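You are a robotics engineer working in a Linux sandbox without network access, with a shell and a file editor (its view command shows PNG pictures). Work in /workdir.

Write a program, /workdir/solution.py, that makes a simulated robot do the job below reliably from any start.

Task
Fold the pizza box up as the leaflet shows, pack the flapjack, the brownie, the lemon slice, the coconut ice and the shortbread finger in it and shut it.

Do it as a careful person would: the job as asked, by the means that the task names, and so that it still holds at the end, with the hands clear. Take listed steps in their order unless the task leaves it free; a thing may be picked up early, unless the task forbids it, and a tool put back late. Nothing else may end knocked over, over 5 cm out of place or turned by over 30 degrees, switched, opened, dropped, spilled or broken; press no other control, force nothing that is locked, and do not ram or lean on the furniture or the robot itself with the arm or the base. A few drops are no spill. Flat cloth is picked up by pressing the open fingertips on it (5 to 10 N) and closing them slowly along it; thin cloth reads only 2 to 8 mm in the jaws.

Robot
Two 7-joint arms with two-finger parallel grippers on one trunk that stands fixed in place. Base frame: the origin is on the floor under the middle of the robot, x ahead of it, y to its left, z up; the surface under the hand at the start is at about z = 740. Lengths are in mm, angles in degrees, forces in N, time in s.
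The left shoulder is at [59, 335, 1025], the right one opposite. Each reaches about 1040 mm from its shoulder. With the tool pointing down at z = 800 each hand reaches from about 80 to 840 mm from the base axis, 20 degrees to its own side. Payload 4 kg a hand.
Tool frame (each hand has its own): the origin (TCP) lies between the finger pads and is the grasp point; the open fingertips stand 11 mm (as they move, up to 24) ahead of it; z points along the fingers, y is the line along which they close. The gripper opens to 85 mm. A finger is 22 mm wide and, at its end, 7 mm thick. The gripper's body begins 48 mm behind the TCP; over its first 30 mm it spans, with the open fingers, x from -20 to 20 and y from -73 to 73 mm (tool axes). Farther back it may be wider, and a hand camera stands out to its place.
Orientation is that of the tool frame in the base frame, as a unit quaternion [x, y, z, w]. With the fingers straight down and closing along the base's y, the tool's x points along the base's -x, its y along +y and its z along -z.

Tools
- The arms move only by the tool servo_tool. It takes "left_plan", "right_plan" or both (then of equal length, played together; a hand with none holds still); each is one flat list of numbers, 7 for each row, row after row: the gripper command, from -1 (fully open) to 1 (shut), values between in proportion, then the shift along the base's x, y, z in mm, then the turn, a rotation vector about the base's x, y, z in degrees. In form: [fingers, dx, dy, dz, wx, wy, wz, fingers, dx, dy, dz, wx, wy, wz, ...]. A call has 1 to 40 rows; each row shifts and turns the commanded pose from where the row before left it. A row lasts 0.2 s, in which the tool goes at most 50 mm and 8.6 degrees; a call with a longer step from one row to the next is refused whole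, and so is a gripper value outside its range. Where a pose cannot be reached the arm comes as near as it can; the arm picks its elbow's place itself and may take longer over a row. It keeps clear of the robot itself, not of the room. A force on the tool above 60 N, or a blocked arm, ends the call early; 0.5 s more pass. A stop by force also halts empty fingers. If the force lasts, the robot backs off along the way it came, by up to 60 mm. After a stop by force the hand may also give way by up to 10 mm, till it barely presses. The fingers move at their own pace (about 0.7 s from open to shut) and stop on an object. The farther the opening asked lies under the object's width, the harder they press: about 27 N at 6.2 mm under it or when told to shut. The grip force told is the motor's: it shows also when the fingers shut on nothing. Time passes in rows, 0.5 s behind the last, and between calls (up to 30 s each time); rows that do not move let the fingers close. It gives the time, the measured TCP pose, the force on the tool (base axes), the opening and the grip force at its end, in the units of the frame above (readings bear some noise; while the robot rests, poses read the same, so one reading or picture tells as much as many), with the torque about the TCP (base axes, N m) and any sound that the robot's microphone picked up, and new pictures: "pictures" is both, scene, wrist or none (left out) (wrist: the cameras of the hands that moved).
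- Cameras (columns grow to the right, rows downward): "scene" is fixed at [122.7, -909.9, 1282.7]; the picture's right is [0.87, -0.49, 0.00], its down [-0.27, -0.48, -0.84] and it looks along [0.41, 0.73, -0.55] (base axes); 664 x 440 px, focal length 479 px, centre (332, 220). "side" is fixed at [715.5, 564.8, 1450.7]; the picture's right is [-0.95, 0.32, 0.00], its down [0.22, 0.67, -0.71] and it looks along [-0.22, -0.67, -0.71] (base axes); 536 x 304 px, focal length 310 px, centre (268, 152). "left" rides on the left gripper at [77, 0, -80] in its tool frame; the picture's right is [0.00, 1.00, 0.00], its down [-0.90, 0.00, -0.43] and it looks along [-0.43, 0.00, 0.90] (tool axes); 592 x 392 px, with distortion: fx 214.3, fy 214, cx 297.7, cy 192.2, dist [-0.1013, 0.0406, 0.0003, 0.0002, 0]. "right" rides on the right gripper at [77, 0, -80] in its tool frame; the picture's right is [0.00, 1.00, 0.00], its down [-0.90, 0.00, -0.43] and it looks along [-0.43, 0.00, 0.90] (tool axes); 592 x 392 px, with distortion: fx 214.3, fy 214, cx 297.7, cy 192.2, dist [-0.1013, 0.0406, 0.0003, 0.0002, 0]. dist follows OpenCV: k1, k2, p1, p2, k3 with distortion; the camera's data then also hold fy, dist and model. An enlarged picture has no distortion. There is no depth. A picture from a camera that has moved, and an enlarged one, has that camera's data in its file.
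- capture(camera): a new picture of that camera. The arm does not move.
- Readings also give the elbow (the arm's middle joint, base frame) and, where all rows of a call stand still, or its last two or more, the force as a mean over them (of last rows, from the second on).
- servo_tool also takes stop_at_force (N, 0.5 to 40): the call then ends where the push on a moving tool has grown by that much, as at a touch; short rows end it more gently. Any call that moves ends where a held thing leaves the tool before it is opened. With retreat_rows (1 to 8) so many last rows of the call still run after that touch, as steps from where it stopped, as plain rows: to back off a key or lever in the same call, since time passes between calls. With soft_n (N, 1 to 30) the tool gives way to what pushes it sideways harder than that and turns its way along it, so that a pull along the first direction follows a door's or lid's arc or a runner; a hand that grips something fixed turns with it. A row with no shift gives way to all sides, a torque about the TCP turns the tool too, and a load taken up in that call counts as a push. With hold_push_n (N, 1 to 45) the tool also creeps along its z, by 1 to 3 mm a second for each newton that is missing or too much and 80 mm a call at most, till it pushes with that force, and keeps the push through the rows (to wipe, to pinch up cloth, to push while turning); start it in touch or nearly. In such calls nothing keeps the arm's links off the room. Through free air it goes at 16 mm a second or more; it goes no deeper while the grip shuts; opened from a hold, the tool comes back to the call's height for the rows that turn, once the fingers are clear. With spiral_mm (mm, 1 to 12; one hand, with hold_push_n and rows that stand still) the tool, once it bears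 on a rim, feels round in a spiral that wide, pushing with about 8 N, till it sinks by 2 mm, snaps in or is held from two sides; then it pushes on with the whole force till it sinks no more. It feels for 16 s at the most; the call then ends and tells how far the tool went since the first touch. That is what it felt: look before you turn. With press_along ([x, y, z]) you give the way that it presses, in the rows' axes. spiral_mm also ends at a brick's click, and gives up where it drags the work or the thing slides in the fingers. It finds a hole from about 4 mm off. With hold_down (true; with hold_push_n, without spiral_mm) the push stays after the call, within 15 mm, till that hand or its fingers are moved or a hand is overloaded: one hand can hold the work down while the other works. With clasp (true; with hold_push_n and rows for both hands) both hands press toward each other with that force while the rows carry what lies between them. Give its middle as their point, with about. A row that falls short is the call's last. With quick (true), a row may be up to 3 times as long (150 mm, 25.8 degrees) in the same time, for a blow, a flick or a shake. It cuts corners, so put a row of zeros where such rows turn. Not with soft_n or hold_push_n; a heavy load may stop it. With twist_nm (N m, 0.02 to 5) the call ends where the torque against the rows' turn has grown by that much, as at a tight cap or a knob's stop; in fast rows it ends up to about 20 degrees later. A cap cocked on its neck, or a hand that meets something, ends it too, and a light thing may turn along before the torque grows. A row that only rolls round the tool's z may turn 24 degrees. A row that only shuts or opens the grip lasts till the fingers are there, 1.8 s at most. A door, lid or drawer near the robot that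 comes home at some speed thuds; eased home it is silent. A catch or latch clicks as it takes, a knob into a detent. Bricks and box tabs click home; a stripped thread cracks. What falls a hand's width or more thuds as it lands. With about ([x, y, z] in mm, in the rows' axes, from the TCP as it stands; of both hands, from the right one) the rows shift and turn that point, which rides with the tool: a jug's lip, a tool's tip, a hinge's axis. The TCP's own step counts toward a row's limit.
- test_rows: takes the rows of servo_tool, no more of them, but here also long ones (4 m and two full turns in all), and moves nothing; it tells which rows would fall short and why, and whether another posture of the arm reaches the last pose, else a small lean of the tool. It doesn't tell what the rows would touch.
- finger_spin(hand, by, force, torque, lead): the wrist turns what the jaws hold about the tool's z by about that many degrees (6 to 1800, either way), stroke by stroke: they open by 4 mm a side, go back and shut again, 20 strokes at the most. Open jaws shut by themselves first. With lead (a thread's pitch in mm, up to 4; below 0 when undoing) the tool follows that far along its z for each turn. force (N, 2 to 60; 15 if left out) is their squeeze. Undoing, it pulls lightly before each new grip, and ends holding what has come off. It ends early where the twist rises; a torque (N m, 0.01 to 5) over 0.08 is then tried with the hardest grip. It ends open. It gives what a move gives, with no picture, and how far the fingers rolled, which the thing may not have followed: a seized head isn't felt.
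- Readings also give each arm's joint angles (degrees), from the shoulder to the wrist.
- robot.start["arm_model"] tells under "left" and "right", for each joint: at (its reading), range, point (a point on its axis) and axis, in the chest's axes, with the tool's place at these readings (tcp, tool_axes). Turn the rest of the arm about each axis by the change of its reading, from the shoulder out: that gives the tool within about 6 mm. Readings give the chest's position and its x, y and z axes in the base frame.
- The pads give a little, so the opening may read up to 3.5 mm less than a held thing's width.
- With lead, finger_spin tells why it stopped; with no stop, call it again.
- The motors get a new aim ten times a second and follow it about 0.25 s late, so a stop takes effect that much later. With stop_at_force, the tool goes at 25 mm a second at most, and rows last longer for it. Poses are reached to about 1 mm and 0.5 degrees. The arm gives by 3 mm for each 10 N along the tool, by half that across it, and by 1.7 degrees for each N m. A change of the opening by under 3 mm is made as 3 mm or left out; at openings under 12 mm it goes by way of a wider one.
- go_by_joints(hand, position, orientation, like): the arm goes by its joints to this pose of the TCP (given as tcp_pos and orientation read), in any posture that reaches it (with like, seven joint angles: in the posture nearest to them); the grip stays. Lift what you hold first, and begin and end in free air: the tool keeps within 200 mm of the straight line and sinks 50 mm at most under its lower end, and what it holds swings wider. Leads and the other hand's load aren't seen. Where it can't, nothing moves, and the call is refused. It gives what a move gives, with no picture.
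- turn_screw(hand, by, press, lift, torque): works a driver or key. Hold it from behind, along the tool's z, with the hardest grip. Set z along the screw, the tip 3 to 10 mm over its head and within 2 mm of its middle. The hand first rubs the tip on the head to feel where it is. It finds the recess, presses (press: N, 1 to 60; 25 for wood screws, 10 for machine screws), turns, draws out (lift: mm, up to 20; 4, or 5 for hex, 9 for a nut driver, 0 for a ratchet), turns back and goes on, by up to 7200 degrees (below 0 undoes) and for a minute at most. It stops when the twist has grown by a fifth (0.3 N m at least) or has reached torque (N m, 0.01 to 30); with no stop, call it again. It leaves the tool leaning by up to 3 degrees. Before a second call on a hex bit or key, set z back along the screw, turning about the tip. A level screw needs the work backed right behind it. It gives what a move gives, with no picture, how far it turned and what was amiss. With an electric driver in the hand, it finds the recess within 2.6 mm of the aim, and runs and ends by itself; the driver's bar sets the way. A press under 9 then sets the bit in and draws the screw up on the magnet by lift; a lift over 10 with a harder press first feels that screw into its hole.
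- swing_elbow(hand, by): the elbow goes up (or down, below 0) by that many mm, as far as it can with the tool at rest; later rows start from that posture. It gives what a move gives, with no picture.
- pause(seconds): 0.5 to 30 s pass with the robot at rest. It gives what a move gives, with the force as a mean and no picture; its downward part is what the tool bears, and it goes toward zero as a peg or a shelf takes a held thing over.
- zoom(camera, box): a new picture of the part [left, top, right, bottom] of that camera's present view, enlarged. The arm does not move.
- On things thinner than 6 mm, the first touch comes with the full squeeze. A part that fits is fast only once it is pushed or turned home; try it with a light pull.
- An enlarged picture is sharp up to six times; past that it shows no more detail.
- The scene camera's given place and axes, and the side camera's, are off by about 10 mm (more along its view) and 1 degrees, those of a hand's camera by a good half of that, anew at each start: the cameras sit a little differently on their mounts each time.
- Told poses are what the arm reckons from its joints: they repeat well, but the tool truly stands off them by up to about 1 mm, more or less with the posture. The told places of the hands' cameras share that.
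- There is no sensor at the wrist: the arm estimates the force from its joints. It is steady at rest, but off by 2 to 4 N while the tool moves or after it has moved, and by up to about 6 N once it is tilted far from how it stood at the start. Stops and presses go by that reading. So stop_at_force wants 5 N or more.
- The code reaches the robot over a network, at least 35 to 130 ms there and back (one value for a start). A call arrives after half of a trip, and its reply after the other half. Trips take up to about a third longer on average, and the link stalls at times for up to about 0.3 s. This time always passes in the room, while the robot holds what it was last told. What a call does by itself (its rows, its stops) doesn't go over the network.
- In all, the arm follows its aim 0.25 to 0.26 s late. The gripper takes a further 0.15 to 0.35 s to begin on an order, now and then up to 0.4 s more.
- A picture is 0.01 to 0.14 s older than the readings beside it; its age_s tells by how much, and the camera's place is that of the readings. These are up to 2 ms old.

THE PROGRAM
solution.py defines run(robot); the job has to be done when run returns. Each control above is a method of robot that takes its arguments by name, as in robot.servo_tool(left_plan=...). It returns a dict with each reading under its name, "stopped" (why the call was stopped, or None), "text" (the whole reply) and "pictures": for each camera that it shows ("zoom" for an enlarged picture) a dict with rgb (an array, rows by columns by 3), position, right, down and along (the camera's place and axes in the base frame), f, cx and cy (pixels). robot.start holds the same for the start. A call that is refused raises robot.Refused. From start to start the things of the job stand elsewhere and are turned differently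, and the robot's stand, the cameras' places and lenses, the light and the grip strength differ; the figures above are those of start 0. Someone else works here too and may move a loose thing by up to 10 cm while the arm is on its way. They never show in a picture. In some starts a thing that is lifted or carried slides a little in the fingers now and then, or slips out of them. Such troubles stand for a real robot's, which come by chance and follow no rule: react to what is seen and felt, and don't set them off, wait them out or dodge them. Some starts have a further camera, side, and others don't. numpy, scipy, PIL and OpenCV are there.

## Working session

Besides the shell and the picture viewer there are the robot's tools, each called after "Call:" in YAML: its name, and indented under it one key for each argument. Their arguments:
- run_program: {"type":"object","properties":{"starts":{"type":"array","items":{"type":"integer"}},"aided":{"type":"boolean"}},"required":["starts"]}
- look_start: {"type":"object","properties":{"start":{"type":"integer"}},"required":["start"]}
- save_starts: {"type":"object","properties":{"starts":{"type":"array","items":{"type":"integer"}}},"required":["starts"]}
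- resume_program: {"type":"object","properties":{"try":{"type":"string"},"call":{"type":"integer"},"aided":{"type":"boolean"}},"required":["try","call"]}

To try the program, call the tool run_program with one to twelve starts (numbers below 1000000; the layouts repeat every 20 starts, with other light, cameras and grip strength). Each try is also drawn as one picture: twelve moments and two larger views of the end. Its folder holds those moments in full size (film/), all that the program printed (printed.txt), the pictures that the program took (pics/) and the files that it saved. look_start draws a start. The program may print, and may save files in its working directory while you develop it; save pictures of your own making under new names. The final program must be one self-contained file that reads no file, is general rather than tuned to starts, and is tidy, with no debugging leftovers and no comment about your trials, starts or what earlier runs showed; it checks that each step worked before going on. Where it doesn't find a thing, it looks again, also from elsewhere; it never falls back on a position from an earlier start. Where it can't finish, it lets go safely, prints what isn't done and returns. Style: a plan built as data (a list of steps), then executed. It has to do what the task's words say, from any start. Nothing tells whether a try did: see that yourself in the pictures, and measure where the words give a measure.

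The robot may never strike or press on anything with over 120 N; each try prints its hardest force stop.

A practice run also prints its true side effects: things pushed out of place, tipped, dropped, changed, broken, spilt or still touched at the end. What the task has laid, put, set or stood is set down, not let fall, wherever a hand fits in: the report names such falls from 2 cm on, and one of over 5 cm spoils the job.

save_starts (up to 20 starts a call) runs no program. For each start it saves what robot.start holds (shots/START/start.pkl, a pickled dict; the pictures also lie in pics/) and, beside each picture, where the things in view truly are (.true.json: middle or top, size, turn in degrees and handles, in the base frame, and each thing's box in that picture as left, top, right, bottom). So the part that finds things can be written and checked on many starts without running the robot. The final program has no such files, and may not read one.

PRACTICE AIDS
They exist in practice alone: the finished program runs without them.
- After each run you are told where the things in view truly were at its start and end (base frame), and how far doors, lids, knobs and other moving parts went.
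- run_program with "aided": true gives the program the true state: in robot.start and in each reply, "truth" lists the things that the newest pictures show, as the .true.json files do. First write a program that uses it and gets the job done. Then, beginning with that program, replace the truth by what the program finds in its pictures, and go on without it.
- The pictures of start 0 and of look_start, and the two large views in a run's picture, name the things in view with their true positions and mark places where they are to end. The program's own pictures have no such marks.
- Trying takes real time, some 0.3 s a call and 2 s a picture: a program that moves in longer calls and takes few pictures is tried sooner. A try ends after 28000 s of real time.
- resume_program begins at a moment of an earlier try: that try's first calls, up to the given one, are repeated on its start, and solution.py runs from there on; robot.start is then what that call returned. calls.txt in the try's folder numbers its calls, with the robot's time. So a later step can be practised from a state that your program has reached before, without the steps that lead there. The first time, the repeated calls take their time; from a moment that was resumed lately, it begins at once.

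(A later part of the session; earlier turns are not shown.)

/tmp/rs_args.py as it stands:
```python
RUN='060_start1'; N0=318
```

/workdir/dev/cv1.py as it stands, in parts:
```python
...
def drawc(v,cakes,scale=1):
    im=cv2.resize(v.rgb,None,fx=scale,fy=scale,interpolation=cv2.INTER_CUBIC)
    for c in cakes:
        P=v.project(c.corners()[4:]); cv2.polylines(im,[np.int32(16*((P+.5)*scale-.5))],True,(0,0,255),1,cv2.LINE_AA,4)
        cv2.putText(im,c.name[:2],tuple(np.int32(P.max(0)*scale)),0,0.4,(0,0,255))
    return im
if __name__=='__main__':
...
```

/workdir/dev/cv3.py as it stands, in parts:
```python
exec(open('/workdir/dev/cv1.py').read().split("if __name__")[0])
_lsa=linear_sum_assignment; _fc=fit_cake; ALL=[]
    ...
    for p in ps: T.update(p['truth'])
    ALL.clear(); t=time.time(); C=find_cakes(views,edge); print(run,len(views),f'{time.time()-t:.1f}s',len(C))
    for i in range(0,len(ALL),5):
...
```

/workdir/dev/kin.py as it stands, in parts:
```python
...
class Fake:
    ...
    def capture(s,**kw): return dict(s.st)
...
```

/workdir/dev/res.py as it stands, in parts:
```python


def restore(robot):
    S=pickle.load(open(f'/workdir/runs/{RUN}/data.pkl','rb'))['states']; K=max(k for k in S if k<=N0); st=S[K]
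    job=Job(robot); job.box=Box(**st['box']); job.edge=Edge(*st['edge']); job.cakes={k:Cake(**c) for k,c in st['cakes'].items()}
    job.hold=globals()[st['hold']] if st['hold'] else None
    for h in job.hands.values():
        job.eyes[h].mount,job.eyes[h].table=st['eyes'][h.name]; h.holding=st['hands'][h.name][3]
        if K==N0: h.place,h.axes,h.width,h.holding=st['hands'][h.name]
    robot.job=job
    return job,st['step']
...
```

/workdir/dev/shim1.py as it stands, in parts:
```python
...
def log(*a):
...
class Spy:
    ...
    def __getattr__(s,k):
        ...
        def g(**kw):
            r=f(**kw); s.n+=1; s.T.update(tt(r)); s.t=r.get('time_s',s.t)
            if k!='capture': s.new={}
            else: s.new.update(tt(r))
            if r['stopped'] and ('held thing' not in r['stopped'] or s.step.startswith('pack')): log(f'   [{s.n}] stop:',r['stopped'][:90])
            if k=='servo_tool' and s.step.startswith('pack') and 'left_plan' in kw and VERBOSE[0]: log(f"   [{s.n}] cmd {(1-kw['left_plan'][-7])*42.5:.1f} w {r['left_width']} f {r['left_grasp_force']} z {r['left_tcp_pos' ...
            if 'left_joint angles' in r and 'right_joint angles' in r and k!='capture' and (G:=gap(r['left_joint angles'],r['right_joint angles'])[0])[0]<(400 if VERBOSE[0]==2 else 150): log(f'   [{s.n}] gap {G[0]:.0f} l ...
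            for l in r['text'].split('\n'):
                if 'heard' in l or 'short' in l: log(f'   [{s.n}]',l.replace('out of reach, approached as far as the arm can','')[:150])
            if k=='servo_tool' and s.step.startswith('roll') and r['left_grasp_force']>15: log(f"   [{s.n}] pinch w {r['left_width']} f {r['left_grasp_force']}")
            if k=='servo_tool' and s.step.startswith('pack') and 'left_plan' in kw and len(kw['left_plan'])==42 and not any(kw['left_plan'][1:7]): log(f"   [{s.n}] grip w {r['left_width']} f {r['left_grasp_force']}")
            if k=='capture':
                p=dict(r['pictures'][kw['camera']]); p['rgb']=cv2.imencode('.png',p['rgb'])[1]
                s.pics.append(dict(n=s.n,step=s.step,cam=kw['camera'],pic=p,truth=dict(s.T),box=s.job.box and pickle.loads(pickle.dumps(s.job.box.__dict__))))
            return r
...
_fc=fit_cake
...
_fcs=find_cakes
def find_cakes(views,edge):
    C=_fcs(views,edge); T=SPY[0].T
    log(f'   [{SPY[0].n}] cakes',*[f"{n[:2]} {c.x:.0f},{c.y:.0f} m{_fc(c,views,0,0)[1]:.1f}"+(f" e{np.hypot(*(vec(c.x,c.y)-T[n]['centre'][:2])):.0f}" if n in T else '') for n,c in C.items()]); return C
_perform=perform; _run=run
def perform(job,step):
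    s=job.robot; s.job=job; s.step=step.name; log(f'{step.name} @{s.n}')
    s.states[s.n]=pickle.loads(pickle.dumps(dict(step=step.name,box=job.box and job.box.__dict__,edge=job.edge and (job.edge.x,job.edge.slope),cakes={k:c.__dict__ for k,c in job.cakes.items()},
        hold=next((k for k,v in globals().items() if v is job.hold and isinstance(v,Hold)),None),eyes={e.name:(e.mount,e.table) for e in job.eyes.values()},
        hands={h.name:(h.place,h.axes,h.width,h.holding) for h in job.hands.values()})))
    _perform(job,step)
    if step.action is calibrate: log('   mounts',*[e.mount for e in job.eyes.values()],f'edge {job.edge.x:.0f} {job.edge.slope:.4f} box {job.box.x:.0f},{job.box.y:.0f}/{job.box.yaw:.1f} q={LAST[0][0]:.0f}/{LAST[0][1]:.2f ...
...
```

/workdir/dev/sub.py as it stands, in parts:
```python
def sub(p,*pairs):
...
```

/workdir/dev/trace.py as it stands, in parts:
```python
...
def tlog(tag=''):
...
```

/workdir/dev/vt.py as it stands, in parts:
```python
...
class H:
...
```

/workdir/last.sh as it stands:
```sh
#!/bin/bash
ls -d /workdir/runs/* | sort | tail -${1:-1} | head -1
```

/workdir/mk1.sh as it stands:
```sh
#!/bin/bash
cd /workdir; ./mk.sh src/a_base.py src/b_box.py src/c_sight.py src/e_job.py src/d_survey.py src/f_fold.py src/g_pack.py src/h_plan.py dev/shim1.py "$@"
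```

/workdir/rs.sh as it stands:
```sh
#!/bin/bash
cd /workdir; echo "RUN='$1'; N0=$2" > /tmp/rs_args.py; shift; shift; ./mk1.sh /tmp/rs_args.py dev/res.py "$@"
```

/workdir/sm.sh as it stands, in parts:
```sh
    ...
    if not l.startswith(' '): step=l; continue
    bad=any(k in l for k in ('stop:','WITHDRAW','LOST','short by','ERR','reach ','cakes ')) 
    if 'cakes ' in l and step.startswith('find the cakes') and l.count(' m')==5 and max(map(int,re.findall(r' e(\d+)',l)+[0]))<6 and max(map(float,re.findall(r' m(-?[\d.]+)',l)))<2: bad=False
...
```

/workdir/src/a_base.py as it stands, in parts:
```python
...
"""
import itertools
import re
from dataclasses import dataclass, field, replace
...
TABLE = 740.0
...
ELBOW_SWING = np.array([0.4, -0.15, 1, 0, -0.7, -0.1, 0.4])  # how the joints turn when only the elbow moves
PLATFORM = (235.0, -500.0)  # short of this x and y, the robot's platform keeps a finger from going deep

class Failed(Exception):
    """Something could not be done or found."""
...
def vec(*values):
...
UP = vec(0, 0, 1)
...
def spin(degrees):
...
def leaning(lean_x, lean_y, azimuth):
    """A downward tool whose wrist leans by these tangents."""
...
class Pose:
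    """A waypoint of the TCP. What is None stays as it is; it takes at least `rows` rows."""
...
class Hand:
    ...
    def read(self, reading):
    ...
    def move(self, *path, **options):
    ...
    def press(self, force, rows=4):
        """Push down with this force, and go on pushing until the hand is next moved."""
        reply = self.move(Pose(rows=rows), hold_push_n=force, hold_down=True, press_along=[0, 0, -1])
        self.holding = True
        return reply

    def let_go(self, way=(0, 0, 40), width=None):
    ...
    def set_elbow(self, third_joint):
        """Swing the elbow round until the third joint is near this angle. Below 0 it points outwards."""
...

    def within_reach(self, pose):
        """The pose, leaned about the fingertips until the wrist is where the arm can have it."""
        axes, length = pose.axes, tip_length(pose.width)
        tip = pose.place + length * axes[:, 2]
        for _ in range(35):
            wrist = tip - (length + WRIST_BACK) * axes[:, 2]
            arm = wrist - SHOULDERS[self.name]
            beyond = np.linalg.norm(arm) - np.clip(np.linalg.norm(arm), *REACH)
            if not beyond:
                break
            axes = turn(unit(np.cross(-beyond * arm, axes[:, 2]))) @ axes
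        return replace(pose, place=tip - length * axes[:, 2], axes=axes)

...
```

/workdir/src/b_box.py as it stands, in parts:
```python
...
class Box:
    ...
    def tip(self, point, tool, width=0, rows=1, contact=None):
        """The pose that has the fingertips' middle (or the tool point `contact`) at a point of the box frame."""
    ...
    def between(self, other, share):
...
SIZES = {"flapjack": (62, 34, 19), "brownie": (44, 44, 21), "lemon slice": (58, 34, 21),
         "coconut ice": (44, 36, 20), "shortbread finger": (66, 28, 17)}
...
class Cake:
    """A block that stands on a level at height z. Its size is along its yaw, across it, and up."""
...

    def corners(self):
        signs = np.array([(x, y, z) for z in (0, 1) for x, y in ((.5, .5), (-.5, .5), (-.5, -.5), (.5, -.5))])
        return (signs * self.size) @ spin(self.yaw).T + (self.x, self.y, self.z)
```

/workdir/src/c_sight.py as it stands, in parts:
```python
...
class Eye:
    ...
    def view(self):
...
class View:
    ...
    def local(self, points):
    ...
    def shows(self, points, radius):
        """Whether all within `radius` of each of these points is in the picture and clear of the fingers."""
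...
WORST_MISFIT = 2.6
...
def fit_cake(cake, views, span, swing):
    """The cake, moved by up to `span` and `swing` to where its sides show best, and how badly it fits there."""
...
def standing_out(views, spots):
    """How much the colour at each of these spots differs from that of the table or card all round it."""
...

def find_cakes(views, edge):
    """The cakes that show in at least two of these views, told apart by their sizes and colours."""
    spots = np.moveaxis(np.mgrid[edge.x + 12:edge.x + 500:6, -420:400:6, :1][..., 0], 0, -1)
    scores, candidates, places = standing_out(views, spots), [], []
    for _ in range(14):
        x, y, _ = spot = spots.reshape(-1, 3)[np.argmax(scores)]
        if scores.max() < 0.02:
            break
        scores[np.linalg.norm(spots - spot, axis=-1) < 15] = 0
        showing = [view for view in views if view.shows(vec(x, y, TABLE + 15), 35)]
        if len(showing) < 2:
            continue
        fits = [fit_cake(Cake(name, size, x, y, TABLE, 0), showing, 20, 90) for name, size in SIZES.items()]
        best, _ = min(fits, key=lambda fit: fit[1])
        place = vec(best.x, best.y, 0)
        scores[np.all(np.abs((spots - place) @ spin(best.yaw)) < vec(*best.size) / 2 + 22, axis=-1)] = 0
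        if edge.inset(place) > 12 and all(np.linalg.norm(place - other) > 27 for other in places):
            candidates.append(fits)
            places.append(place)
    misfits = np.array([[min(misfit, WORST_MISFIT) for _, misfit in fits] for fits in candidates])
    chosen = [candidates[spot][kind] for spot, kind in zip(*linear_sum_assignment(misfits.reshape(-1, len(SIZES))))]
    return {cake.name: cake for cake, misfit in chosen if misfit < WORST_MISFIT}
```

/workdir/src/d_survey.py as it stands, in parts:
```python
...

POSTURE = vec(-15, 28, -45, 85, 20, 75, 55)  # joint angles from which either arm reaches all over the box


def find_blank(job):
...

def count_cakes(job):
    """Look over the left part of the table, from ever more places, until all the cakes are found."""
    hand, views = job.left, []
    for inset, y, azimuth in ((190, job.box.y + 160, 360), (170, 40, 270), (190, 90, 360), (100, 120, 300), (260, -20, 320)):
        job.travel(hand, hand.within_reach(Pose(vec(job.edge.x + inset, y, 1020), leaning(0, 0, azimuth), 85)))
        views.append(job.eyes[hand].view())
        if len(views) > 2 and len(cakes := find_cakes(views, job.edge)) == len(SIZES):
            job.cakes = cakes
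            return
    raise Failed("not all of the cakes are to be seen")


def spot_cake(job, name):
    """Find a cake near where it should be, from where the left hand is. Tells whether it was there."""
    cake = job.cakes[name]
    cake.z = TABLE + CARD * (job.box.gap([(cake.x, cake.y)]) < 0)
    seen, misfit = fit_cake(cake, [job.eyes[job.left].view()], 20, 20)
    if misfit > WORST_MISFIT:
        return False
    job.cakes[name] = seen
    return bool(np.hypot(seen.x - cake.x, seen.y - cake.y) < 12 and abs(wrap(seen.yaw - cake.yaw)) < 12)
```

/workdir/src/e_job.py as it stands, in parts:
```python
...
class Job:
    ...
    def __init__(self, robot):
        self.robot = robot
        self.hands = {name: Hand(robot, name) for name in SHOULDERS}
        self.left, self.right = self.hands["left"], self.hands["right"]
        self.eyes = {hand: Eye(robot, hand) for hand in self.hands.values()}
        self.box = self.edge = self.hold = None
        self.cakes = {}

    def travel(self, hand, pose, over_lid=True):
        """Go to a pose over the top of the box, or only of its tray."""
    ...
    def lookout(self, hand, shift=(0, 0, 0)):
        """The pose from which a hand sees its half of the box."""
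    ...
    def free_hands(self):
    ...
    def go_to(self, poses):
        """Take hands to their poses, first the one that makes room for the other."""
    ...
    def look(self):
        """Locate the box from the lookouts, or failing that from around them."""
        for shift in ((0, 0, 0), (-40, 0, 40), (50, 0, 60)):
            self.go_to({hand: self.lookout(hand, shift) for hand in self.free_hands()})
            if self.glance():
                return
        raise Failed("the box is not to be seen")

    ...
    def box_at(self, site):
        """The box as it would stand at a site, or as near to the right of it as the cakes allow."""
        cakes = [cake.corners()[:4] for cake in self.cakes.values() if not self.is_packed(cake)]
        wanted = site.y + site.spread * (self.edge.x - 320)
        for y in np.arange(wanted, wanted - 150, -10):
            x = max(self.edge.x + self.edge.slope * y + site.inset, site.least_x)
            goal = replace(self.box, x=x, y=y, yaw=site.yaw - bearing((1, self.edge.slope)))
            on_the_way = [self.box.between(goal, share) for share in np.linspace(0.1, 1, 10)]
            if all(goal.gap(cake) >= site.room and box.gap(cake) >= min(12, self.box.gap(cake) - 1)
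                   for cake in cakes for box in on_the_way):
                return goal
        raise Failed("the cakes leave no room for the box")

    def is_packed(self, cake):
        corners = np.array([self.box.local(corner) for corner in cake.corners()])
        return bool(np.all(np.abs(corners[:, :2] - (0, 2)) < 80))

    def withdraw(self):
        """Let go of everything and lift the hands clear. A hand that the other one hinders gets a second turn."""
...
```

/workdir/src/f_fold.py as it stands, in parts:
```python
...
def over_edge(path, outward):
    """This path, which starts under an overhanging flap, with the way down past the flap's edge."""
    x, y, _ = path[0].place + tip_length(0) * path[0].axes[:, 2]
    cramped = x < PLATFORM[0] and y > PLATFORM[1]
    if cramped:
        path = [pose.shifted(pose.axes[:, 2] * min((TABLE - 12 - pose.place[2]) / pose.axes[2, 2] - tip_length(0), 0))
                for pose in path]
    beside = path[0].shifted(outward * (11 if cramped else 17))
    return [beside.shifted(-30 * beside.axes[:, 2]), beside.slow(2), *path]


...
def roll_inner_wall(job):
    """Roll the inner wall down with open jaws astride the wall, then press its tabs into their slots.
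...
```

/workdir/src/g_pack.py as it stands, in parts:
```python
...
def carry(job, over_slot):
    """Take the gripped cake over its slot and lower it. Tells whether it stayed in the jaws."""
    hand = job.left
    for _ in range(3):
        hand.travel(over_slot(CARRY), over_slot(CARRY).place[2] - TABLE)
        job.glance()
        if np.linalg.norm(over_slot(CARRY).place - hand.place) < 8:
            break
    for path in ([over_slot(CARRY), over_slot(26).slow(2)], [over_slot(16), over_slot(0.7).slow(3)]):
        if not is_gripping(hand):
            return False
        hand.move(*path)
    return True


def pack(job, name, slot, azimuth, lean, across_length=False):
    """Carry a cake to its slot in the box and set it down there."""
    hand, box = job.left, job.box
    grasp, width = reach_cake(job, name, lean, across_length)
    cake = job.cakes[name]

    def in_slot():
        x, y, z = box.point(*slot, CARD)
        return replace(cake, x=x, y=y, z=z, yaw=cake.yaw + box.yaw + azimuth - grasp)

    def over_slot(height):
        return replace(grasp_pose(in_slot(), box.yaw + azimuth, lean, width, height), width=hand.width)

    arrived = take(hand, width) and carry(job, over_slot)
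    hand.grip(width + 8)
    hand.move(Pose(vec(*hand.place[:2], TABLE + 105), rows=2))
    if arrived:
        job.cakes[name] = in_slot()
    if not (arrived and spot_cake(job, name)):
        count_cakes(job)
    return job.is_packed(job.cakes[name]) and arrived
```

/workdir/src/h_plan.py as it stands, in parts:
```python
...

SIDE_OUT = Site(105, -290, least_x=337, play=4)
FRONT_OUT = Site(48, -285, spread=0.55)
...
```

```bash
cd /workdir; cat > /tmp/e.py <<'E'
import sys; sys.path.insert(0,'/workdir/dev')
from sub import *
between('c_sight.py','def find_cakes',None,'''def find_cakes(views, edge, known):
    """The cakes, other than the known ones, that show in two or more views, told apart by size and colour."""
    spots = np.moveaxis(np.mgrid[edge.x + 12:edge.x + 500:6, -420:400:6, :1][..., 0], 0, -1)
    scores, candidates, taken = standing_out(views, spots), [], list(known)
    kinds = [name for name in SIZES if all(cake.name != name for cake in known)]
    for _ in range(14):
        for cake in taken:
            scores[cake.covers(spots, 18)] = 0
        if scores.max() < 0.02:
            break
        x, y, _ = spot = spots.reshape(-1, 3)[np.argmax(scores)]
        scores[np.linalg.norm(spots - spot, axis=-1) < 15] = 0
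        showing = [view for view in views if view.shows(vec(x, y, TABLE + 15), 35)]
        if len(showing) > 1:
            fits = {name: fit_cake(Cake(name, SIZES[name], x, y, TABLE, 0), showing, 20, 90) for name in SIZES}
            best, _ = min(fits.values(), key=lambda fit: fit[1])
            if edge.inset(best.foot()) > 12 and not any(cake.covers(best.foot(), 8) for cake in taken):
                candidates.append([fits[name] for name in kinds])
                taken.append(best)
    misfits = np.array([[min(misfit, WORST_MISFIT) for _, misfit in fits] for fits in candidates])
    chosen = [candidates[spot][kind] for spot, kind in zip(*linear_sum_assignment(misfits.reshape(-1, len(kinds))))]
    return {cake.name: cake for cake, misfit in chosen if misfit < WORST_MISFIT}
''')
sub('b_box.py',('''    def corners(self):
        signs = np.array([(x, y, z) for z in (0, 1) for x, y in ((.5, .5), (-.5, .5), (-.5, -.5), (.5, -.5))])
        return (signs * self.size) @ spin(self.yaw).T + (self.x, self.y, self.z)
''','''    def foot(self):
        return vec(self.x, self.y, self.z)

    def corners(self):
        signs = vec((1, 1, 0), (-1, 1, 0), (-1, -1, 0), (1, -1, 0))
        return (signs * self.size / 2) @ spin(self.yaw).T + self.foot()

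    def covers(self, points, margin):
        """Whether, seen from above, each of these points is on the cake or within `margin` of its sides."""
        return np.all((np.abs((points - self.foot()) @ spin(self.yaw)) < vec(*self.size) / 2 + margin)[..., :2], axis=-1)
'''))
sub('e_job.py',('self.cakes = {}\n','self.cakes, self.packed = {}, set()\n'),
('[cake.corners()[:4] for cake in self.cakes.values() if not self.is_packed(cake)]','[cake.corners() for name, cake in self.cakes.items() if name not in self.packed]'),
('''    def is_packed(self, cake):
        corners = np.array([self.box.local(corner) for corner in cake.corners()])
        return bool(np.all(np.abs(corners[:, :2] - (0, 2)) < 80))

''',''),
('''            self.go_to({hand: self.lookout(hand, shift) for hand in self.free_hands()})
''','''            self.go_to({hand: self.lookout(hand, shift) for hand in self.free_hands()})
            for hand in self.free_hands():
                hand.ease_elbow()
'''))
sub('a_base.py',('''        reply = self.move(Pose(rows=rows), hold_push_n=force, hold_down=True, press_along=[0, 0, -1])
        self.holding = True
        return reply
''','''        for _ in range(3):
            self.holding = True
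            reply = self.move(Pose(rows=rows), hold_push_n=force, hold_down=True, press_along=[0, 0, -1])
            if self.read("ft_force")[2] > force / 2:
                return reply
        raise Failed(f"the {self.name} hand finds nothing to press on")
'''),
('''    def within_reach(self, pose):''','''    def ease_elbow(self):
        """Bring an elbow back that has wandered so far that the wrist would run into its stops."""
        if not ELBOW_RANGE[0] < self.read("joint angles")[2] < ELBOW_RANGE[1]:
            with contextlib.suppress(self.robot.Refused):
                self.set_elbow(-30)

    def within_reach(self, pose):'''),
('import itertools\n','import contextlib\nimport itertools\n'),
('PLATFORM = (','ELBOW_RANGE = (-58, 45)  # of the third joint\nPLATFORM = ('))
between('d_survey.py','def count_cakes','def spot_cake','''def count_cakes(job):
    """Look over the left part of the table, from ever more places, until all the loose cakes are found."""
    hand, views = job.left, []
    for inset, y, azimuth in CAKE_LOOKOUTS:
        job.travel(hand, hand.within_reach(Pose(vec(job.edge.x + inset, y, 1040), leaning(0, 0, azimuth), 85)))
        views.append(job.eyes[hand].view())
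        if len(views) > 3:
            loose = find_cakes(views, job.edge, [job.cakes[name] for name in job.packed])
            if len(loose) + len(job.packed) == len(SIZES):
                job.cakes.update(loose)
                return
    raise Failed("not all of the cakes are to be seen")


''')
sub('d_survey.py',('''reaches all over the box
''','''reaches all over the box
CAKE_LOOKOUTS = ((130, 40, 360), (310, 100, 360), (220, 200, 270), (220, -20, 270), (170, -110, 360), (110, 140, 310))
'''))
sub('g_pack.py',('''    return job.is_packed(job.cakes[name]) and arrived
''','''    if arrived and is_in_slot(box, job.cakes[name], slot):
        job.packed.add(name)
    return name in job.packed
'''),
('''def pack(job''','''def is_in_slot(box, cake, slot):
    """Whether a cake leaves room for the others, and for the lid's wings and flap."""
    corners = np.array([box.local(corner)[:2] for corner in cake.corners()])
    return bool(np.linalg.norm(corners.mean(axis=0) - slot) < 12 and np.all(np.abs(corners - (0, 5)) < (80, 83)))


def pack(job'''))
sub('h_plan.py',('least_x=337','least_x=342'))
sub('f_fold.py',('(11 if cramped else 17)','(np.clip(x - 187, 8, 17) if cramped else 17)'))
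E
python /tmp/e.py
python - <<'E'
import re
p='/workdir/dev/shim1.py'; s=open(p).read()
s=s.replace("def find_cakes(views,edge):\n    C=_fcs(views,edge)","def find_cakes(views,edge,known):\n    C=_fcs(views,edge,known)")
s=s.replace("m{_fc(c,views,0,0)[1]:.1f}","m{_fc(c,[v for v in views if v.shows(c.foot()+15*UP,35)] or views,0,0)[1]:.1f}")
s=s.replace("cakes={k:c.__dict__","packed=job.packed,cakes={k:c.__dict__")
s=s.replace("log(f'{step.name} @{s.n}')","log(f'{step.name} @{s.n} j3',*[int(h.read('joint angles')[2]) for h in job.hands.values()])")
s=s.replace("            if k=='capture':\n","            if k=='go_by_joints' and not s.step.startswith(('find the blank','shut')): log(f'   [{s.n}] ELBOW',kw['hand'],r[kw['hand']+'_joint angles'])\n            if k=='servo_tool' and 'hold_push_n' in kw and len(H:=[h for h in('left','right') if h+'_plan' in kw])==1 and (f:=r[H[0]+'_ft_force'][2])<0.8*kw['hold_push_n']: log(f'   [{s.n}] WEAK press {f} of',kw['hold_push_n'])\n            if k=='capture':\n",1)
open(p,'w').write(s)
p='/workdir/dev/res.py'; s=open(p).read()
s=s.replace("    job.hold=globals()","    job.packed=st.get('packed',{k for k,c in job.cakes.items() if c.z>741})\n    job.hold=globals()")
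open(p,'w').write(s)
p='/workdir/sm.sh'; s=open(p).read()
s=s.replace("'stop:',","'stop:','ELBOW','WEAK',")
open(p,'w').write(s)
for p in ('/workdir/dev/cv1.py','/workdir/dev/cv3.py'):
    s=open(p).read().replace("find_cakes(views,edge)","find_cakes(views,edge,[])").replace("c.corners()[4:]","c.corners()+UP*c.size[2]"); open(p,'w').write(s)
E
python dev/cv3.py 060_start1 067_start5 067_start9 | cut -c1-100; cat dev/trace.py; grep -n -A28 'raise the front wall' runs/067_start9/log.txt | cut -c1-170
```

```text
060_start1 3 5.7s 5
   * 510,140 v3 true br e1 | fl 3.2/0.40 br 1.0/0.05 le 3.4/0.49 co 3.1/0.54 sh 3.0/0.31
   * 424,116 v3 true fl e2 | fl 1.1/0.03 br 3.0/0.39 le 1.9/0.24 co 3.7/0.65 sh 2.7/0.40
   * 592,169 v3 true le e3 | fl 1.2/0.04 br 3.5/0.47 le 1.3/0.08 co 4.0/0.60 sh 2.3/0.23
   * 377,27 v3 true sh e1 | fl 2.3/0.18 br 3.9/0.35 le 2.0/0.07 co 3.7/0.37 sh 1.6/0.03
   * 621,32 v3 true co e2 | fl 3.1/0.36 br 2.4/0.30 le 2.8/0.32 co 1.1/0.04 sh 3.1/0.28
     589,166 v3 true le e2 | fl 1.6/0.04 br 3.7/0.48 le 1.6/0.08 co 4.0/0.61 sh 2.6/0.24
     387,-69 v3 true sh e96 | fl 3.6/0.25 br 3.6/0.28 le 3.3/0.18 co 4.0/0.39 sh 2.8/0.07
     574,-82 v3 true co e122 | fl 3.8/0.27 br 4.5/0.44 le 3.3/0.17 co 4.1/0.38 sh 2.8/0.07
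     404,-26 v3 true sh e59 | fl 3.7/0.24 br 3.8/0.28 le 3.4/0.18 co 4.3/0.40 sh 3.3/0.22
     589,158 v3 true le e10 | fl 3.6/0.33 br 3.8/0.46 le 2.0/0.06 co 4.0/0.56 sh 3.0/0.26
     448,-39 v3 true sh e97 | fl 3.7/0.24 br 3.8/0.28 le 3.4/0.18 co 4.3/0.40 sh 3.1/0.08
     602,-148 v2 true co e181 | fl 3.2/0.25 br 3.9/0.27 le 3.0/0.19 co 4.5/0.39 sh 3.0/0.11
067_start5 3 6.1s 5
   * 431,121 v3 true br e1 | fl 3.3/0.37 br 1.2/0.04 le 3.2/0.40 co 2.6/0.38 sh 3.3/0.32
   * 347,32 v3 true fl e1 | fl 1.7/0.11 br 3.2/0.37 le 1.7/0.12 co 3.3/0.47 sh 2.1/0.16
   * 411,228 v2 true le e2 | fl 2.2/0.16 br 3.6/0.42 le 1.8/0.08 co 3.6/0.45 sh 2.1/0.09
   * 308,-44 v3 true co e3 | fl 2.7/0.27 br 2.7/0.26 le 2.5/0.24 co 1.9/0.11 sh 2.8/0.23
   * 545,178 v3 true sh e1 | fl 2.5/0.16 br 4.0/0.34 le 2.4/0.13 co 3.8/0.36 sh 1.8/0.05
     600,-153 v2 true co e309 | fl 3.6/0.25 br 3.7/0.28 le 3.3/0.18 co 4.0/0.38 sh 2.7/0.04
     427,218 v2 true le e17 | fl 3.9/0.34 br 4.0/0.45 le 2.6/0.06 co 4.2/0.52 sh 3.2/0.18
     443,-44 v3 true fl e121 | fl 3.6/0.23 br 4.5/0.43 le 3.4/0.18 co 4.1/0.37 sh 2.9/0.04
     573,-99 v3 true fl e260 | fl 3.5/0.23 br 3.7/0.28 le 3.3/0.18 co 4.1/0.38 sh 3.0/0.07
     475,-48 v3 true fl e149 | fl 4.1/0.23 br 4.3/0.28 le 3.9/0.18 co 4.7/0.37 sh 3.0/0.07
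     598,-184 v2 true co e319 | fl 3.4/0.24 br 4.2/0.28 le 3.3/0.18 co 4.5/0.38 sh 2.9/0.07
067_start9 3 2.9s 4
   * 566,40 v3 true br e1 | fl 3.6/0.39 br 1.5/0.10 le 3.1/0.32 co 2.2/0.26 sh 3.2/0.24
   * 402,112 v3 true co e1 | fl 2.9/0.25 br 2.7/0.31 le 2.7/0.17 co 1.7/0.08 sh 2.5/0.16
   * 321,118 v3 true fl e1 | fl 1.9/0.15 br 3.0/0.30 le 1.7/0.10 co 2.8/0.30 sh 2.0/0.13
   * 487,130 v3 true le e1 | fl 2.0/0.15 br 3.5/0.35 le 1.6/0.05 co 2.9/0.25 sh 1.9/0.05
     565,-262 v2 true br e303 | fl 3.4/0.24 br 3.5/0.27 le 3.0/0.12 co 3.6/0.28 sh 2.7/0.07
     339,-314 v2 true br e421 | fl 3.6/0.22 br 3.9/0.27 le 3.1/0.10 co 3.9/0.26 sh 2.9/0.04
     503,-16 v3 true br e84 | fl 4.1/0.38 br 3.7/0.26 le 3.1/0.10 co 3.7/0.26 sh 3.3/0.23
# split every move of the traced step into single waypoints and log the truth after each
def tlog(tag=''):
    r=SPY[0].r.capture(camera='scene'); SPY[0].n+=1; T=tt(r)
    if TRACE_SIDE: r2=SPY[0].r.capture(camera='side'); SPY[0].n+=1; T.update(tt(r2))
    log(f'   [{SPY[0].n}] {tag}',vec(*tpose(T)) if 'pizza box' in T else '',*[f"{SH[k]}={T[k]['now']:.1f}" for k in TRACE if k in T],*([LASTR[0][h+'_ft_force'] for h in TRACE_F]+[LASTR[0][h+'_width'] for h in TRACE_F] if LASTR[0] else []))
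_mh2=move_hands; TRACING=[False]; TRACE_SIDE=False; LASTR=[None]; TRACE_F=['left']
def move_hands(paths,**kw):
    if not TRACING[0] or kw or not TRACE_IF(paths): return _mh2(paths,**kw)
    for i in range(len(next(iter(paths.values())))):
        r=LASTR[0]=_mh2({h:[p[i]] for h,p in paths.items()}); tlog(f"{''.join(h.name[0] for h in paths)}{i}")
    return r
35:raise the front wall @186
36-   [198] box 325,-313/180.5 d=[ 0. -1.  0.] q=227/0.99  FW=39(48) WT=29(27) IW=20
37-roll the inner wall down and lock it @198
38-   [203] gap 149 links (6, 6) j3 -28.1 -32.5
39-   [204] gap 146 links (6, 6) j3 -6.4 -32.5
40-   [205] gap 144 links (6, 6) j3 3.2 -32.5
41-   [205] off left 6/1 [ 61.  46.   3.  92. -30.  27. -34.] [ 1.   0.6 10.2]
42-   [206] gap 144 links (6, 6) j3 4.7 -32.6
43-   [206] off left 8/1 [ 62.  46.   5.  91. -29.  28. -36.] [ 1.4 -0.6 11.2]
44-   [207] gap 139 links (6, 6) j3 12.2 -32.5
45-   [207] off left 7/1 [ 68.  50.  12.  82. -24.  40. -44.] [ 1.1  1.1 10.9]
46-   [208] gap 131 links (6, 6) j3 17.3 -32.5
47-   [209] gap 135 links (6, 6) j3 17.5 -32.6
48-   [210] gap 138 links (6, 6) j3 17.0 -32.6
49-   [211] gap 137 links (6, 6) j3 17.9 -32.7
50-   [211] pinch w 22.3 f 19.2
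51-   [212] gap 137 links (6, 6) j3 18.0 -32.6
52-   [214] pinch w 0.0 f 17.9
53-   [216] pinch w 0.0 f 17.6
54-   [218] box 324,-312/180.7 d=[-1.  1.  0.] q=228/1.00  RS=86(86) LS=87(88) RF=88(84) LF=88(85) FW=49(50) WT=69 IW=21(37)
55-   [223] gap 148 links (6, 6) j3 -52.8 -32.6
56-   [224] gap 145 links (6, 6) j3 -57.0 -32.6
57-   [225] gap 145 links (6, 6) j3 -58.5 -32.6
58-   [226] gap 146 links (6, 6) j3 -58.5 -32.6
59-   [227] gap 139 links (6, 6) j3 -58.5 -32.6
60-   [228] gap 131 links (6, 6) j3 -57.3 -32.6
61-   [229] gap 136 links (6, 6) j3 -57.1 -32.6
62-   [230] gap 137 links (6, 6) j3 -57.2 -32.6
63-   [231] gap 139 links (6, 6) j3 -57.3 -32.6
```

```bash
cd /workdir
cat > /tmp/x.py <<'E'
exec(open('/workdir/dev/trace.py').read())
TRACE=['front wall','wall top','inner wall','right front ear','left front ear','right side','left side']; TRACE_IF=lambda p:True; TRACE_SIDE=True
def experiment(job):
    TRACE_SIDE_=  'side' in job.robot.start.get('pictures',{})
    TRACING[0]=True
    try: job.robot.r.capture(camera='side')
    except Exception as e: globals()['TRACE_SIDE']=False
    tlog('start'); log(roll_inner_wall(job))
E
./rs.sh 067_start9 198 /tmp/x.py
```

```text
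(no output)
```

Call:
resume_program:
  try: "067_start9"
  call: 198
  aided: true

```text
start 9: the program crashed; ended at 384 s after 3 calls; force stops 0; side effects: wj box is still touched; picture: runs/068_start9/film.png
truly, at the start (base frame, mm): pizza box middle [421.0, -173.0, 741.0], turned -168.0 degrees; flapjack middle [320.0, 118.0, 749.0], turned -8.0 degrees; pizza box inside top [421.0, -175.0, 743.0], turned -168.0 degrees; brownie middle [565.0, 41.0, 750.0], turned -113.0 degrees; lemon slice middle [487.0, 129.0, 750.0], turned 140.0 degrees; coconut ice middle [402.0, 112.0, 750.0], turned 44.0 degrees; shortbread finger middle [670.0, 35.0, 748.0], turned 168.0 degrees; pizza box back wall middle [446.0, -291.0, 741.0], turned to -0.0 degrees (shut 90.0, open 0.0); pizza box left back ear middle [559.0, -267.0, 741.0], turned to 0.0 degrees (shut 90.0, open 0.0); pizza box left side middle [534.0, -149.0, 741.0], turned to 0.0 degrees (shut 90.0, open 0.0); pizza box lid middle [470.0, -404.0, 741.0], turned to 0.0 degrees (shut 90.0, open 0.0); pizza box left lid wing middle [574.0, -385.0, 741.0], turned to 0.0 degrees (shut 90.0, open 0.0); pizza box right back ear middle [333.0, -315.0, 741.0], turned to 0.0 degrees (shut 90.0, open 0.0); pizza box right side middle [308.0, -197.0, 741.0], turned to 0.0 degrees (shut 90.0, open 0.0); pizza box front wall middle [396.0, -55.0, 741.0], turned to -0.0 degrees (shut 90.0, open 0.0); pizza box right lid wing middle [367.0, -429.0, 741.0], turned to 0.0 degrees (shut 90.0, open 0.0)
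truly, at the end (base frame, mm): pizza box middle [324.0, -313.0, 741.0], turned -180.0 degrees; flapjack middle [320.0, 118.0, 749.0], turned -8.0 degrees; pizza box inside top [324.0, -315.0, 743.0], turned -180.0 degrees; lemon slice middle [487.0, 129.0, 750.0], turned 140.0 degrees; coconut ice middle [402.0, 112.0, 750.0], turned 44.0 degrees; shortbread finger middle [670.0, 35.0, 748.0], turned 168.0 degrees; pizza box back wall middle [324.0, -434.0, 741.0], turned to 0.0 degrees (shut 90.0, open 0.0); pizza box left back ear middle [392.0, -410.0, 769.0], turned to 81.0 degrees (shut 90.0, open 0.0); pizza box right back ear middle [256.0, -411.0, 769.0], turned to 81.3 degrees (shut 90.0, open 0.0); pizza box left side middle [418.0, -313.0, 765.0], turned to 82.7 degrees (shut 90.0, open 0.0); pizza box right side middle [229.0, -314.0, 765.0], turned to 81.6 degrees (shut 90.0, open 0.0); pizza box left front ear middle [389.0, -216.0, 769.0], turned to 83.5 degrees (shut 90.0, open 0.0); pizza box front wall middle [323.0, -200.0, 759.0], turned to 47.7 degrees (shut 90.0, open 0.0); pizza box right front ear middle [257.0, -216.0, 770.0], turned to 81.8 degrees (shut 90.0, open 0.0); pizza box wall top middle [323.0, -183.0, 780.0], turned to 27.4 degrees (shut 90.0, open 0.0); pizza box lid middle [325.0, -549.0, 741.0], turned to -0.0 degrees (shut 90.0, open 0.0)
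truly, parts that move: pizza box back wall turns from 90 (shut) to 0 (open) degrees: -0 at the start, -0.1 to -0 on the way, 0 at the end; pizza box left back ear turns from 90 (shut) to 0 (open) degrees: 0 at the start, -27.9 to 143.9 on the way, 81 at the end; pizza box left side turns from 90 (shut) to 0 (open) degrees: 0 at the start, 0 to 146.6 on the way, 82.7 at the end; pizza box lid turns from 90 (shut) to 0 (open) degrees: 0 at the start, 0 to 3.6 on the way, -0 at the end; pizza box left lid wing turns from 90 (shut) to 0 (open) degrees: 0 at the start, -0.3 to 19.6 on the way, 19.4 at the end; pizza box right back ear turns from 90 (shut) to 0 (open) degrees: 0 at the start, -24.8 to 144.4 on the way, 81.3 at the end; pizza box right side turns from 90 (shut) to 0 (open) degrees: 0 at the start, 0 to 145 on the way, 81.6 at the end; pizza box front wall turns from 90 (shut) to 0 (open) degrees: -0 at the start, -0 to 92.3 on the way, 47.7 at the end
Traceback (most recent call last):
  File "solution.py", line 1600, in run
    try: _run(s)
         ~~~~^^^
  File "solution.py", line 1618, in _run
    if 'experiment' in globals(): return experiment(job)
                                         ~~~~~~~~~~^^^^^
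  File "solution.py", line 1631, in experiment
    tlog('start'); log(roll_inner_wall(job))
                       ~~~~~~~~~~~~~~~^^^^^
  File "solution.py", line 1210, in roll_inner_wall
    job.travel(hand, jaws((-190, 42), (-164, 73)))
    ~~~~~~~~~~^^^^^^^^^^^^^^^^^^^^^^^^^^^^^^^^^^^^
  File "solution.py", line 864, in travel
    hand.travel(pose, max(self.box.top() + 60, 115) if over_lid else 100)
    ~~~~~~~~~~~^^^^^^^^^^^^^^^^^^^^^^^^^^^^^^^^^^^^^^^^^^^^^^^^^^^^^^^^^^
  File "solution.py", line 220, in travel
    self.move(*path)  # the arm plans a whole call for the opening that it starts with
    ~~~~~~~~~^^^^^^^
  File "solution.py", line 144, in move
    return move_hands({self: path}, **options)
  File "<string>", line 10, in move_hands
  File "solution.py", line 1591, in move_hands
    r=_mh(paths,**kw)
  File "solution.py", line 256, in move_hands
    reply = robot.servo_tool(**plans, **options)
  File "solution.py", line 1524, in g
    r=f(**kw); s.n+=1; s.T.update(tt(r)); s.t=r.get('time_s',s.t)
      ^
UnboundLocalError: cannot access local variable 'f' where it is not associated with a value
```

```bash
cd /workdir; sed -i "s/(f:=r\[H\[0\]+'_ft_force'\]\[2\])/(fz:=r[H[0]+'_ft_force'][2])/; s/WEAK press {f} of/WEAK press {fz} of/" dev/shim1.py; ./rs.sh 067_start9 198 /tmp/x.py; grep -h "RS=\|LS=" runs/0{60,67}_*/log.txt | grep -v FW | sed 's/.*q=[^ ]* *//' | grep '[LR]S=[78]' | tr '\n' ' '
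```

```text
RS=86(85) LS=87(87) RS=87(86) LS=86(87) LF=-13(-13) RB=-10(-11) LB=-13 RS=86(86) LS=86(87) RS=85(85) LS=87(87) RS=83(85) LS=86(87) RS=87(87) LS=85(86) RF=-12(-13) LF=-12(-12) RB=-12 LB=-12(-12) RS=8 RS=7 RS=86(86) LS=87(87) RF=-10(-10) LF=-14(-14) RB=-9 LB=-14(-14) RS=86(86) LS=87(87) RF=-9(-11) LF=-14(-13) RB=-12 LB=-13(-13) 
```

Call:
resume_program:
  try: "067_start9"
  call: 198
  aided: true

```text
start 9: the program ran to its end; ended at 428 s after 78 calls; force stops 0; side effects: wj box is still touched; picture: runs/069_start9/film.png
truly, at the start (base frame, mm): pizza box middle [421.0, -173.0, 741.0], turned -168.0 degrees; flapjack middle [320.0, 118.0, 749.0], turned -8.0 degrees; pizza box inside top [421.0, -175.0, 743.0], turned -168.0 degrees; brownie middle [565.0, 41.0, 750.0], turned -113.0 degrees; lemon slice middle [487.0, 129.0, 750.0], turned 140.0 degrees; coconut ice middle [402.0, 112.0, 750.0], turned 44.0 degrees; shortbread finger middle [670.0, 35.0, 748.0], turned 168.0 degrees; pizza box back wall middle [446.0, -291.0, 741.0], turned to -0.0 degrees (shut 90.0, open 0.0); pizza box left back ear middle [559.0, -267.0, 741.0], turned to 0.0 degrees (shut 90.0, open 0.0); pizza box left side middle [534.0, -149.0, 741.0], turned to 0.0 degrees (shut 90.0, open 0.0); pizza box lid middle [470.0, -404.0, 741.0], turned to 0.0 degrees (shut 90.0, open 0.0); pizza box left lid wing middle [574.0, -385.0, 741.0], turned to 0.0 degrees (shut 90.0, open 0.0); pizza box right back ear middle [333.0, -315.0, 741.0], turned to 0.0 degrees (shut 90.0, open 0.0); pizza box right side middle [308.0, -197.0, 741.0], turned to 0.0 degrees (shut 90.0, open 0.0); pizza box front wall middle [396.0, -55.0, 741.0], turned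 to -0.0 degrees (shut 90.0, open 0.0); pizza box right lid wing middle [367.0, -429.0, 741.0], turned to 0.0 degrees (shut 90.0, open 0.0)
truly, at the end (base frame, mm): pizza box middle [324.0, -313.0, 741.0], turned -180.0 degrees; flapjack middle [320.0, 118.0, 749.0], turned -8.0 degrees; pizza box inside top [324.0, -315.0, 743.0], turned -180.0 degrees; brownie middle [565.0, 41.0, 750.0], turned -113.0 degrees; lemon slice middle [487.0, 129.0, 750.0], turned 140.0 degrees; coconut ice middle [402.0, 112.0, 750.0], turned 44.0 degrees; shortbread finger middle [670.0, 35.0, 748.0], turned 168.0 degrees; pizza box wall top middle [323.0, -220.0, 790.0], turned to 82.9 degrees (shut 90.0, open 0.0); pizza box left back ear middle [390.0, -410.0, 766.0], turned to 80.9 degrees (shut 90.0, open 0.0); pizza box back wall middle [325.0, -434.0, 741.0], turned to 0.0 degrees (shut 90.0, open 0.0); pizza box inner wall middle [323.0, -223.0, 767.0], turned to 96.1 degrees (shut 90.0, open 0.0); pizza box front wall middle [323.0, -216.0, 766.0], turned to 89.4 degrees (shut 90.0, open 0.0); pizza box right back ear middle [259.0, -411.0, 766.0], turned to 81.3 degrees (shut 90.0, open 0.0); pizza box left side middle [416.0, -313.0, 766.0], turned to 89.5 degrees (shut 90.0, open 0.0); pizza box left front ear middle [386.0, -219.0, 766.0], turned to 89.6 degrees (shut 90.0, open 0.0); pizza box right front ear middle [261.0, -220.0, 766.0], turned to 89.6 degrees (shut 90.0, open 0.0)
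truly, parts that move: pizza box back wall turns from 90 (shut) to 0 (open) degrees: -0 at the start, -0 to -0 on the way, 0 at the end; pizza box left back ear turns from 90 (shut) to 0 (open) degrees: 0 at the start, 0 to 81 on the way, 80.9 at the end; pizza box left side turns from 90 (shut) to 0 (open) degrees: 0 at the start, 0 to 90.5 on the way, 89.5 at the end; pizza box lid turns from 90 (shut) to 0 (open) degrees: 0 at the start, 0 to 0 on the way, -0 at the end; pizza box left lid wing turns from 90 (shut) to 0 (open) degrees: 0 at the start, 0 to 0 on the way, 0 at the end; pizza box right back ear turns from 90 (shut) to 0 (open) degrees: 0 at the start, 0 to 81.3 on the way, 81.3 at the end; pizza box right side turns from 90 (shut) to 0 (open) degrees: 0 at the start, 0 to 90.5 on the way, 90.5 at the end; pizza box front wall turns from 90 (shut) to 0 (open) degrees: -0 at the start, -0 to 91.3 on the way, 89.4 at the end
```

```bash
cd /workdir; grep -v gap $(./last.sh)/log.txt | cut -c1-170
```

```text
   [200] start [ 324. -313.  180.    0.] FW=47.7 WT=27.4 RF=81.8 LF=83.5 RS=81.6 LS=82.7
   [203] l0 [ 324.  -313.   180.5    0. ] FW=47.7 WT=27.4 RF=81.8 LF=83.5 RS=81.6 LS=82.7 [-0.3, -0.3, 2.6] 85.1
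   [206] l1 [ 324.  -313.   180.5    0. ] FW=47.7 WT=27.4 IW=1.4 RF=81.8 LF=83.5 RS=81.6 LS=82.7 [0.5, -0.8, 0.9] 40.3
   [209] l2 [ 324.  -313.   180.5    0. ] FW=47.7 WT=27.4 IW=1.4 RF=81.8 LF=83.5 RS=81.6 LS=82.7 [1.4, -1.3, 0.8] 40.3
   [212] l3 [ 324.  -313.   180.5    0. ] FW=47.7 WT=27.4 IW=1.4 RF=81.8 LF=83.5 RS=81.6 LS=82.7 [0.4, 1.3, 1.7] 40.3
   [215] l4 [ 324.  -313.   180.5    0. ] FW=47.7 WT=27.4 IW=1.4 LF=83.5 RS=81.6 LS=82.7 [2.9, 0.5, 1.1] 40.3
   [218] l5 [ 324.  -313.   180.5    0. ] FW=47.7 WT=27.4 IW=1.4 LF=83.5 RS=81.6 LS=82.7 [2.5, -0.1, 2.2] 40.3
   [221] l0 [ 324.  -313.   180.5    0. ] FW=47.7 WT=27.4 IW=1.4 RF=81.8 LF=83.5 RS=81.6 LS=82.7 [1.4, -0.2, 3.1] 40.3
   [224] l0 [ 324.  -313.   180.5    0. ] FW=75.6 WT=32.4 IW=1.9 RF=86.6 LF=86.9 RS=81.4 LS=82.6 [1.3, -0.4, 2.9] 40.3
   [227] l1 [ 324.  -313.   180.4    0. ] FW=91.3 WT=42.7 IW=4.8 RF=96.5 LF=97.6 LS=82.5 [2.1, 1.5, 2.3] 40.9
   [228] off left 6/1 [ 16.  66. -53. 114. -16. -20. -14.] [ 1.5  0.4 11.9]
   [230] l0 [ 324.  -313.   180.4    0. ] FW=91.2 WT=59.0 IW=13.1 RF=98.9 LF=98.9 LS=83.1 [1.5, 0.4, 11.9] 42.5
   [234] l0 [ 324.  -313.   180.5    0. ] FW=90.8 WT=80.1 IW=19.4 RF=95.9 LF=95.9 RS=88.1 LS=88.1 [-0.2, 4.3, 10.9] 40.3
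   [237] l0 [ 324.  -313.   180.5    0. ] FW=90.6 WT=95.0 IW=20.5 RF=93.6 LF=93.7 RS=90.1 LS=90.1 [-0.3, 0.9, 7.4] 35.3
   [240] l0 [ 324.  -313.   180.5    0. ] FW=90.6 WT=98.2 IW=28.9 RF=92.0 LF=92.1 RS=90.5 LS=90.5 [0.5, 0.9, 8.3] 30.8
   [243] l0 [ 324.  -313.   180.4    0. ] FW=90.5 WT=98.4 IW=37.1 RF=90.8 LF=90.9 LS=90.5 [-0.2, 1.4, 10.9] 27.5
   [246] l0 [ 324.  -313.   180.4    0. ] FW=90.5 WT=98.4 IW=41.9 RF=90.0 LF=90.0 LS=90.5 [-0.5, 2.2, 10.4] 31.7
   [249] l0 [ 324.  -313.   180.4    0. ] FW=90.5 WT=98.2 IW=43.5 RF=90.0 LF=90.0 LS=90.5 [-0.6, 1.3, 8.4] 37.6
   [252] l0 [ 324.  -313.   180.4    0. ] FW=90.3 WT=98.0 IW=57.7 RF=89.8 LF=89.8 LS=90.5 [-0.2, -1.6, 3.1] 27.2
   [255] l0 [ 324.  -313.   180.4    0. ] FW=88.7 WT=94.9 IW=64.7 RF=89.6 LF=89.6 LS=90.4 [0.5, -8.4, 0.3] 23.9
   [258] l0 [ 324.  -313.   180.4    0. ] FW=88.7 WT=78.4 IW=89.6 RF=89.6 LF=89.6 LS=90.4 [1.7, -7.2, -1.7] 18.4
   [261] l1 [ 324.  -313.   180.4    0. ] FW=90.2 WT=71.4 IW=108.8 RF=89.7 LF=89.7 LS=89.8 [-0.5, 2.7, 4.0] 9.2
   [264] l0 [ 324.  -313.   180.4    0. ] FW=89.5 WT=78.3 IW=100.6 RF=89.6 LF=89.6 LS=89.6 [0.4, -0.4, 2.5] 40.3
   [267] l0 [ 324.  -313.   180.4    0. ] FW=89.5 WT=78.8 IW=100.2 RF=89.6 LF=89.6 LS=89.6 [0.9, -1.6, 0.5] 40.3
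   [270] l0 [ 324.  -313.   180.4    0. ] FW=89.5 WT=79.0 IW=100.0 RF=89.6 LF=89.6 LS=89.5 [0.7, -2.1, 1.9] 0.0
   [273] l1 [ 324.  -313.   180.4    0. ] FW=89.5 WT=79.2 IW=99.8 RF=89.6 LF=89.6 LS=89.5 [0.1, 0.6, 1.5] 0.0
   [274] heard: click, click
True
end 275 428.0 real 106
```

```bash
cd /workdir; grep -h "pinch w [1-9]" runs/0{43,57,58,60,67}_*/log.txt | tr '\n' ' '; sed -n 208,216p runs/067_start9/calls.txt | cut -c1-150; cat > /tmp/x.py <<'E'
exec(open('/workdir/dev/trace.py').read())
TRACE=['front wall','wall top','inner wall']; TRACE_IF=lambda p:True; TRACE_SIDE=True
def experiment(job):
    box,hand=job.box,job.left; hand.width=0
    def jaws(outer, inner, rows=3):
        outer, inner = vec(0, *outer), vec(0, *inner)
        _, ahead, up = inner - outer
        return box.tip((outer + inner) / 2, leaning(0, -up / ahead, 180), np.hypot(ahead, up), rows)
    log(hand.read('width'),hand.read('ft_force')); tlog('start'); TRACING[0]=True
    pinch=replace(jaws((-98, 12), (-88.5, 12), 6), width=0)
    hand.move(replace(jaws((-98, 11), (-88.5, 13), 6), width=0),Pose(rows=4),pinch,Pose(rows=4))
E
./rs.sh 067_start9 211 /tmp/x.py
```

```text
   [232] pinch w 9.3 f 19.9    [212] pinch w 9.2 f 25.8    [196] pinch w 9.1 f 22.2    [212] pinch w 9.2 f 26.2    [196] pinch w 22.4 f 16.3    [197] pinch w 9.2 f 27.8    [211] pinch w 23.4 f 18.3    [212] pinch w 9.1 f 21.2    [230] pinch w 9.2 f 28.5    [198] pinch w 23.1 f 16.5    [199] pinch w 9.1 f 26.3    [211] pinch w 22.3 f 19.2    [232] pinch w 9.2 f 21.7 208 397.7 s servo_tool
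209 398.9 s servo_tool
210 400.1 s servo_tool
211 403.9 s servo_tool
212 406.4 s servo_tool
213 407.5 s servo_tool
214 409.5 s servo_tool
215 412.5 s servo_tool
216 413.7 s servo_tool
```

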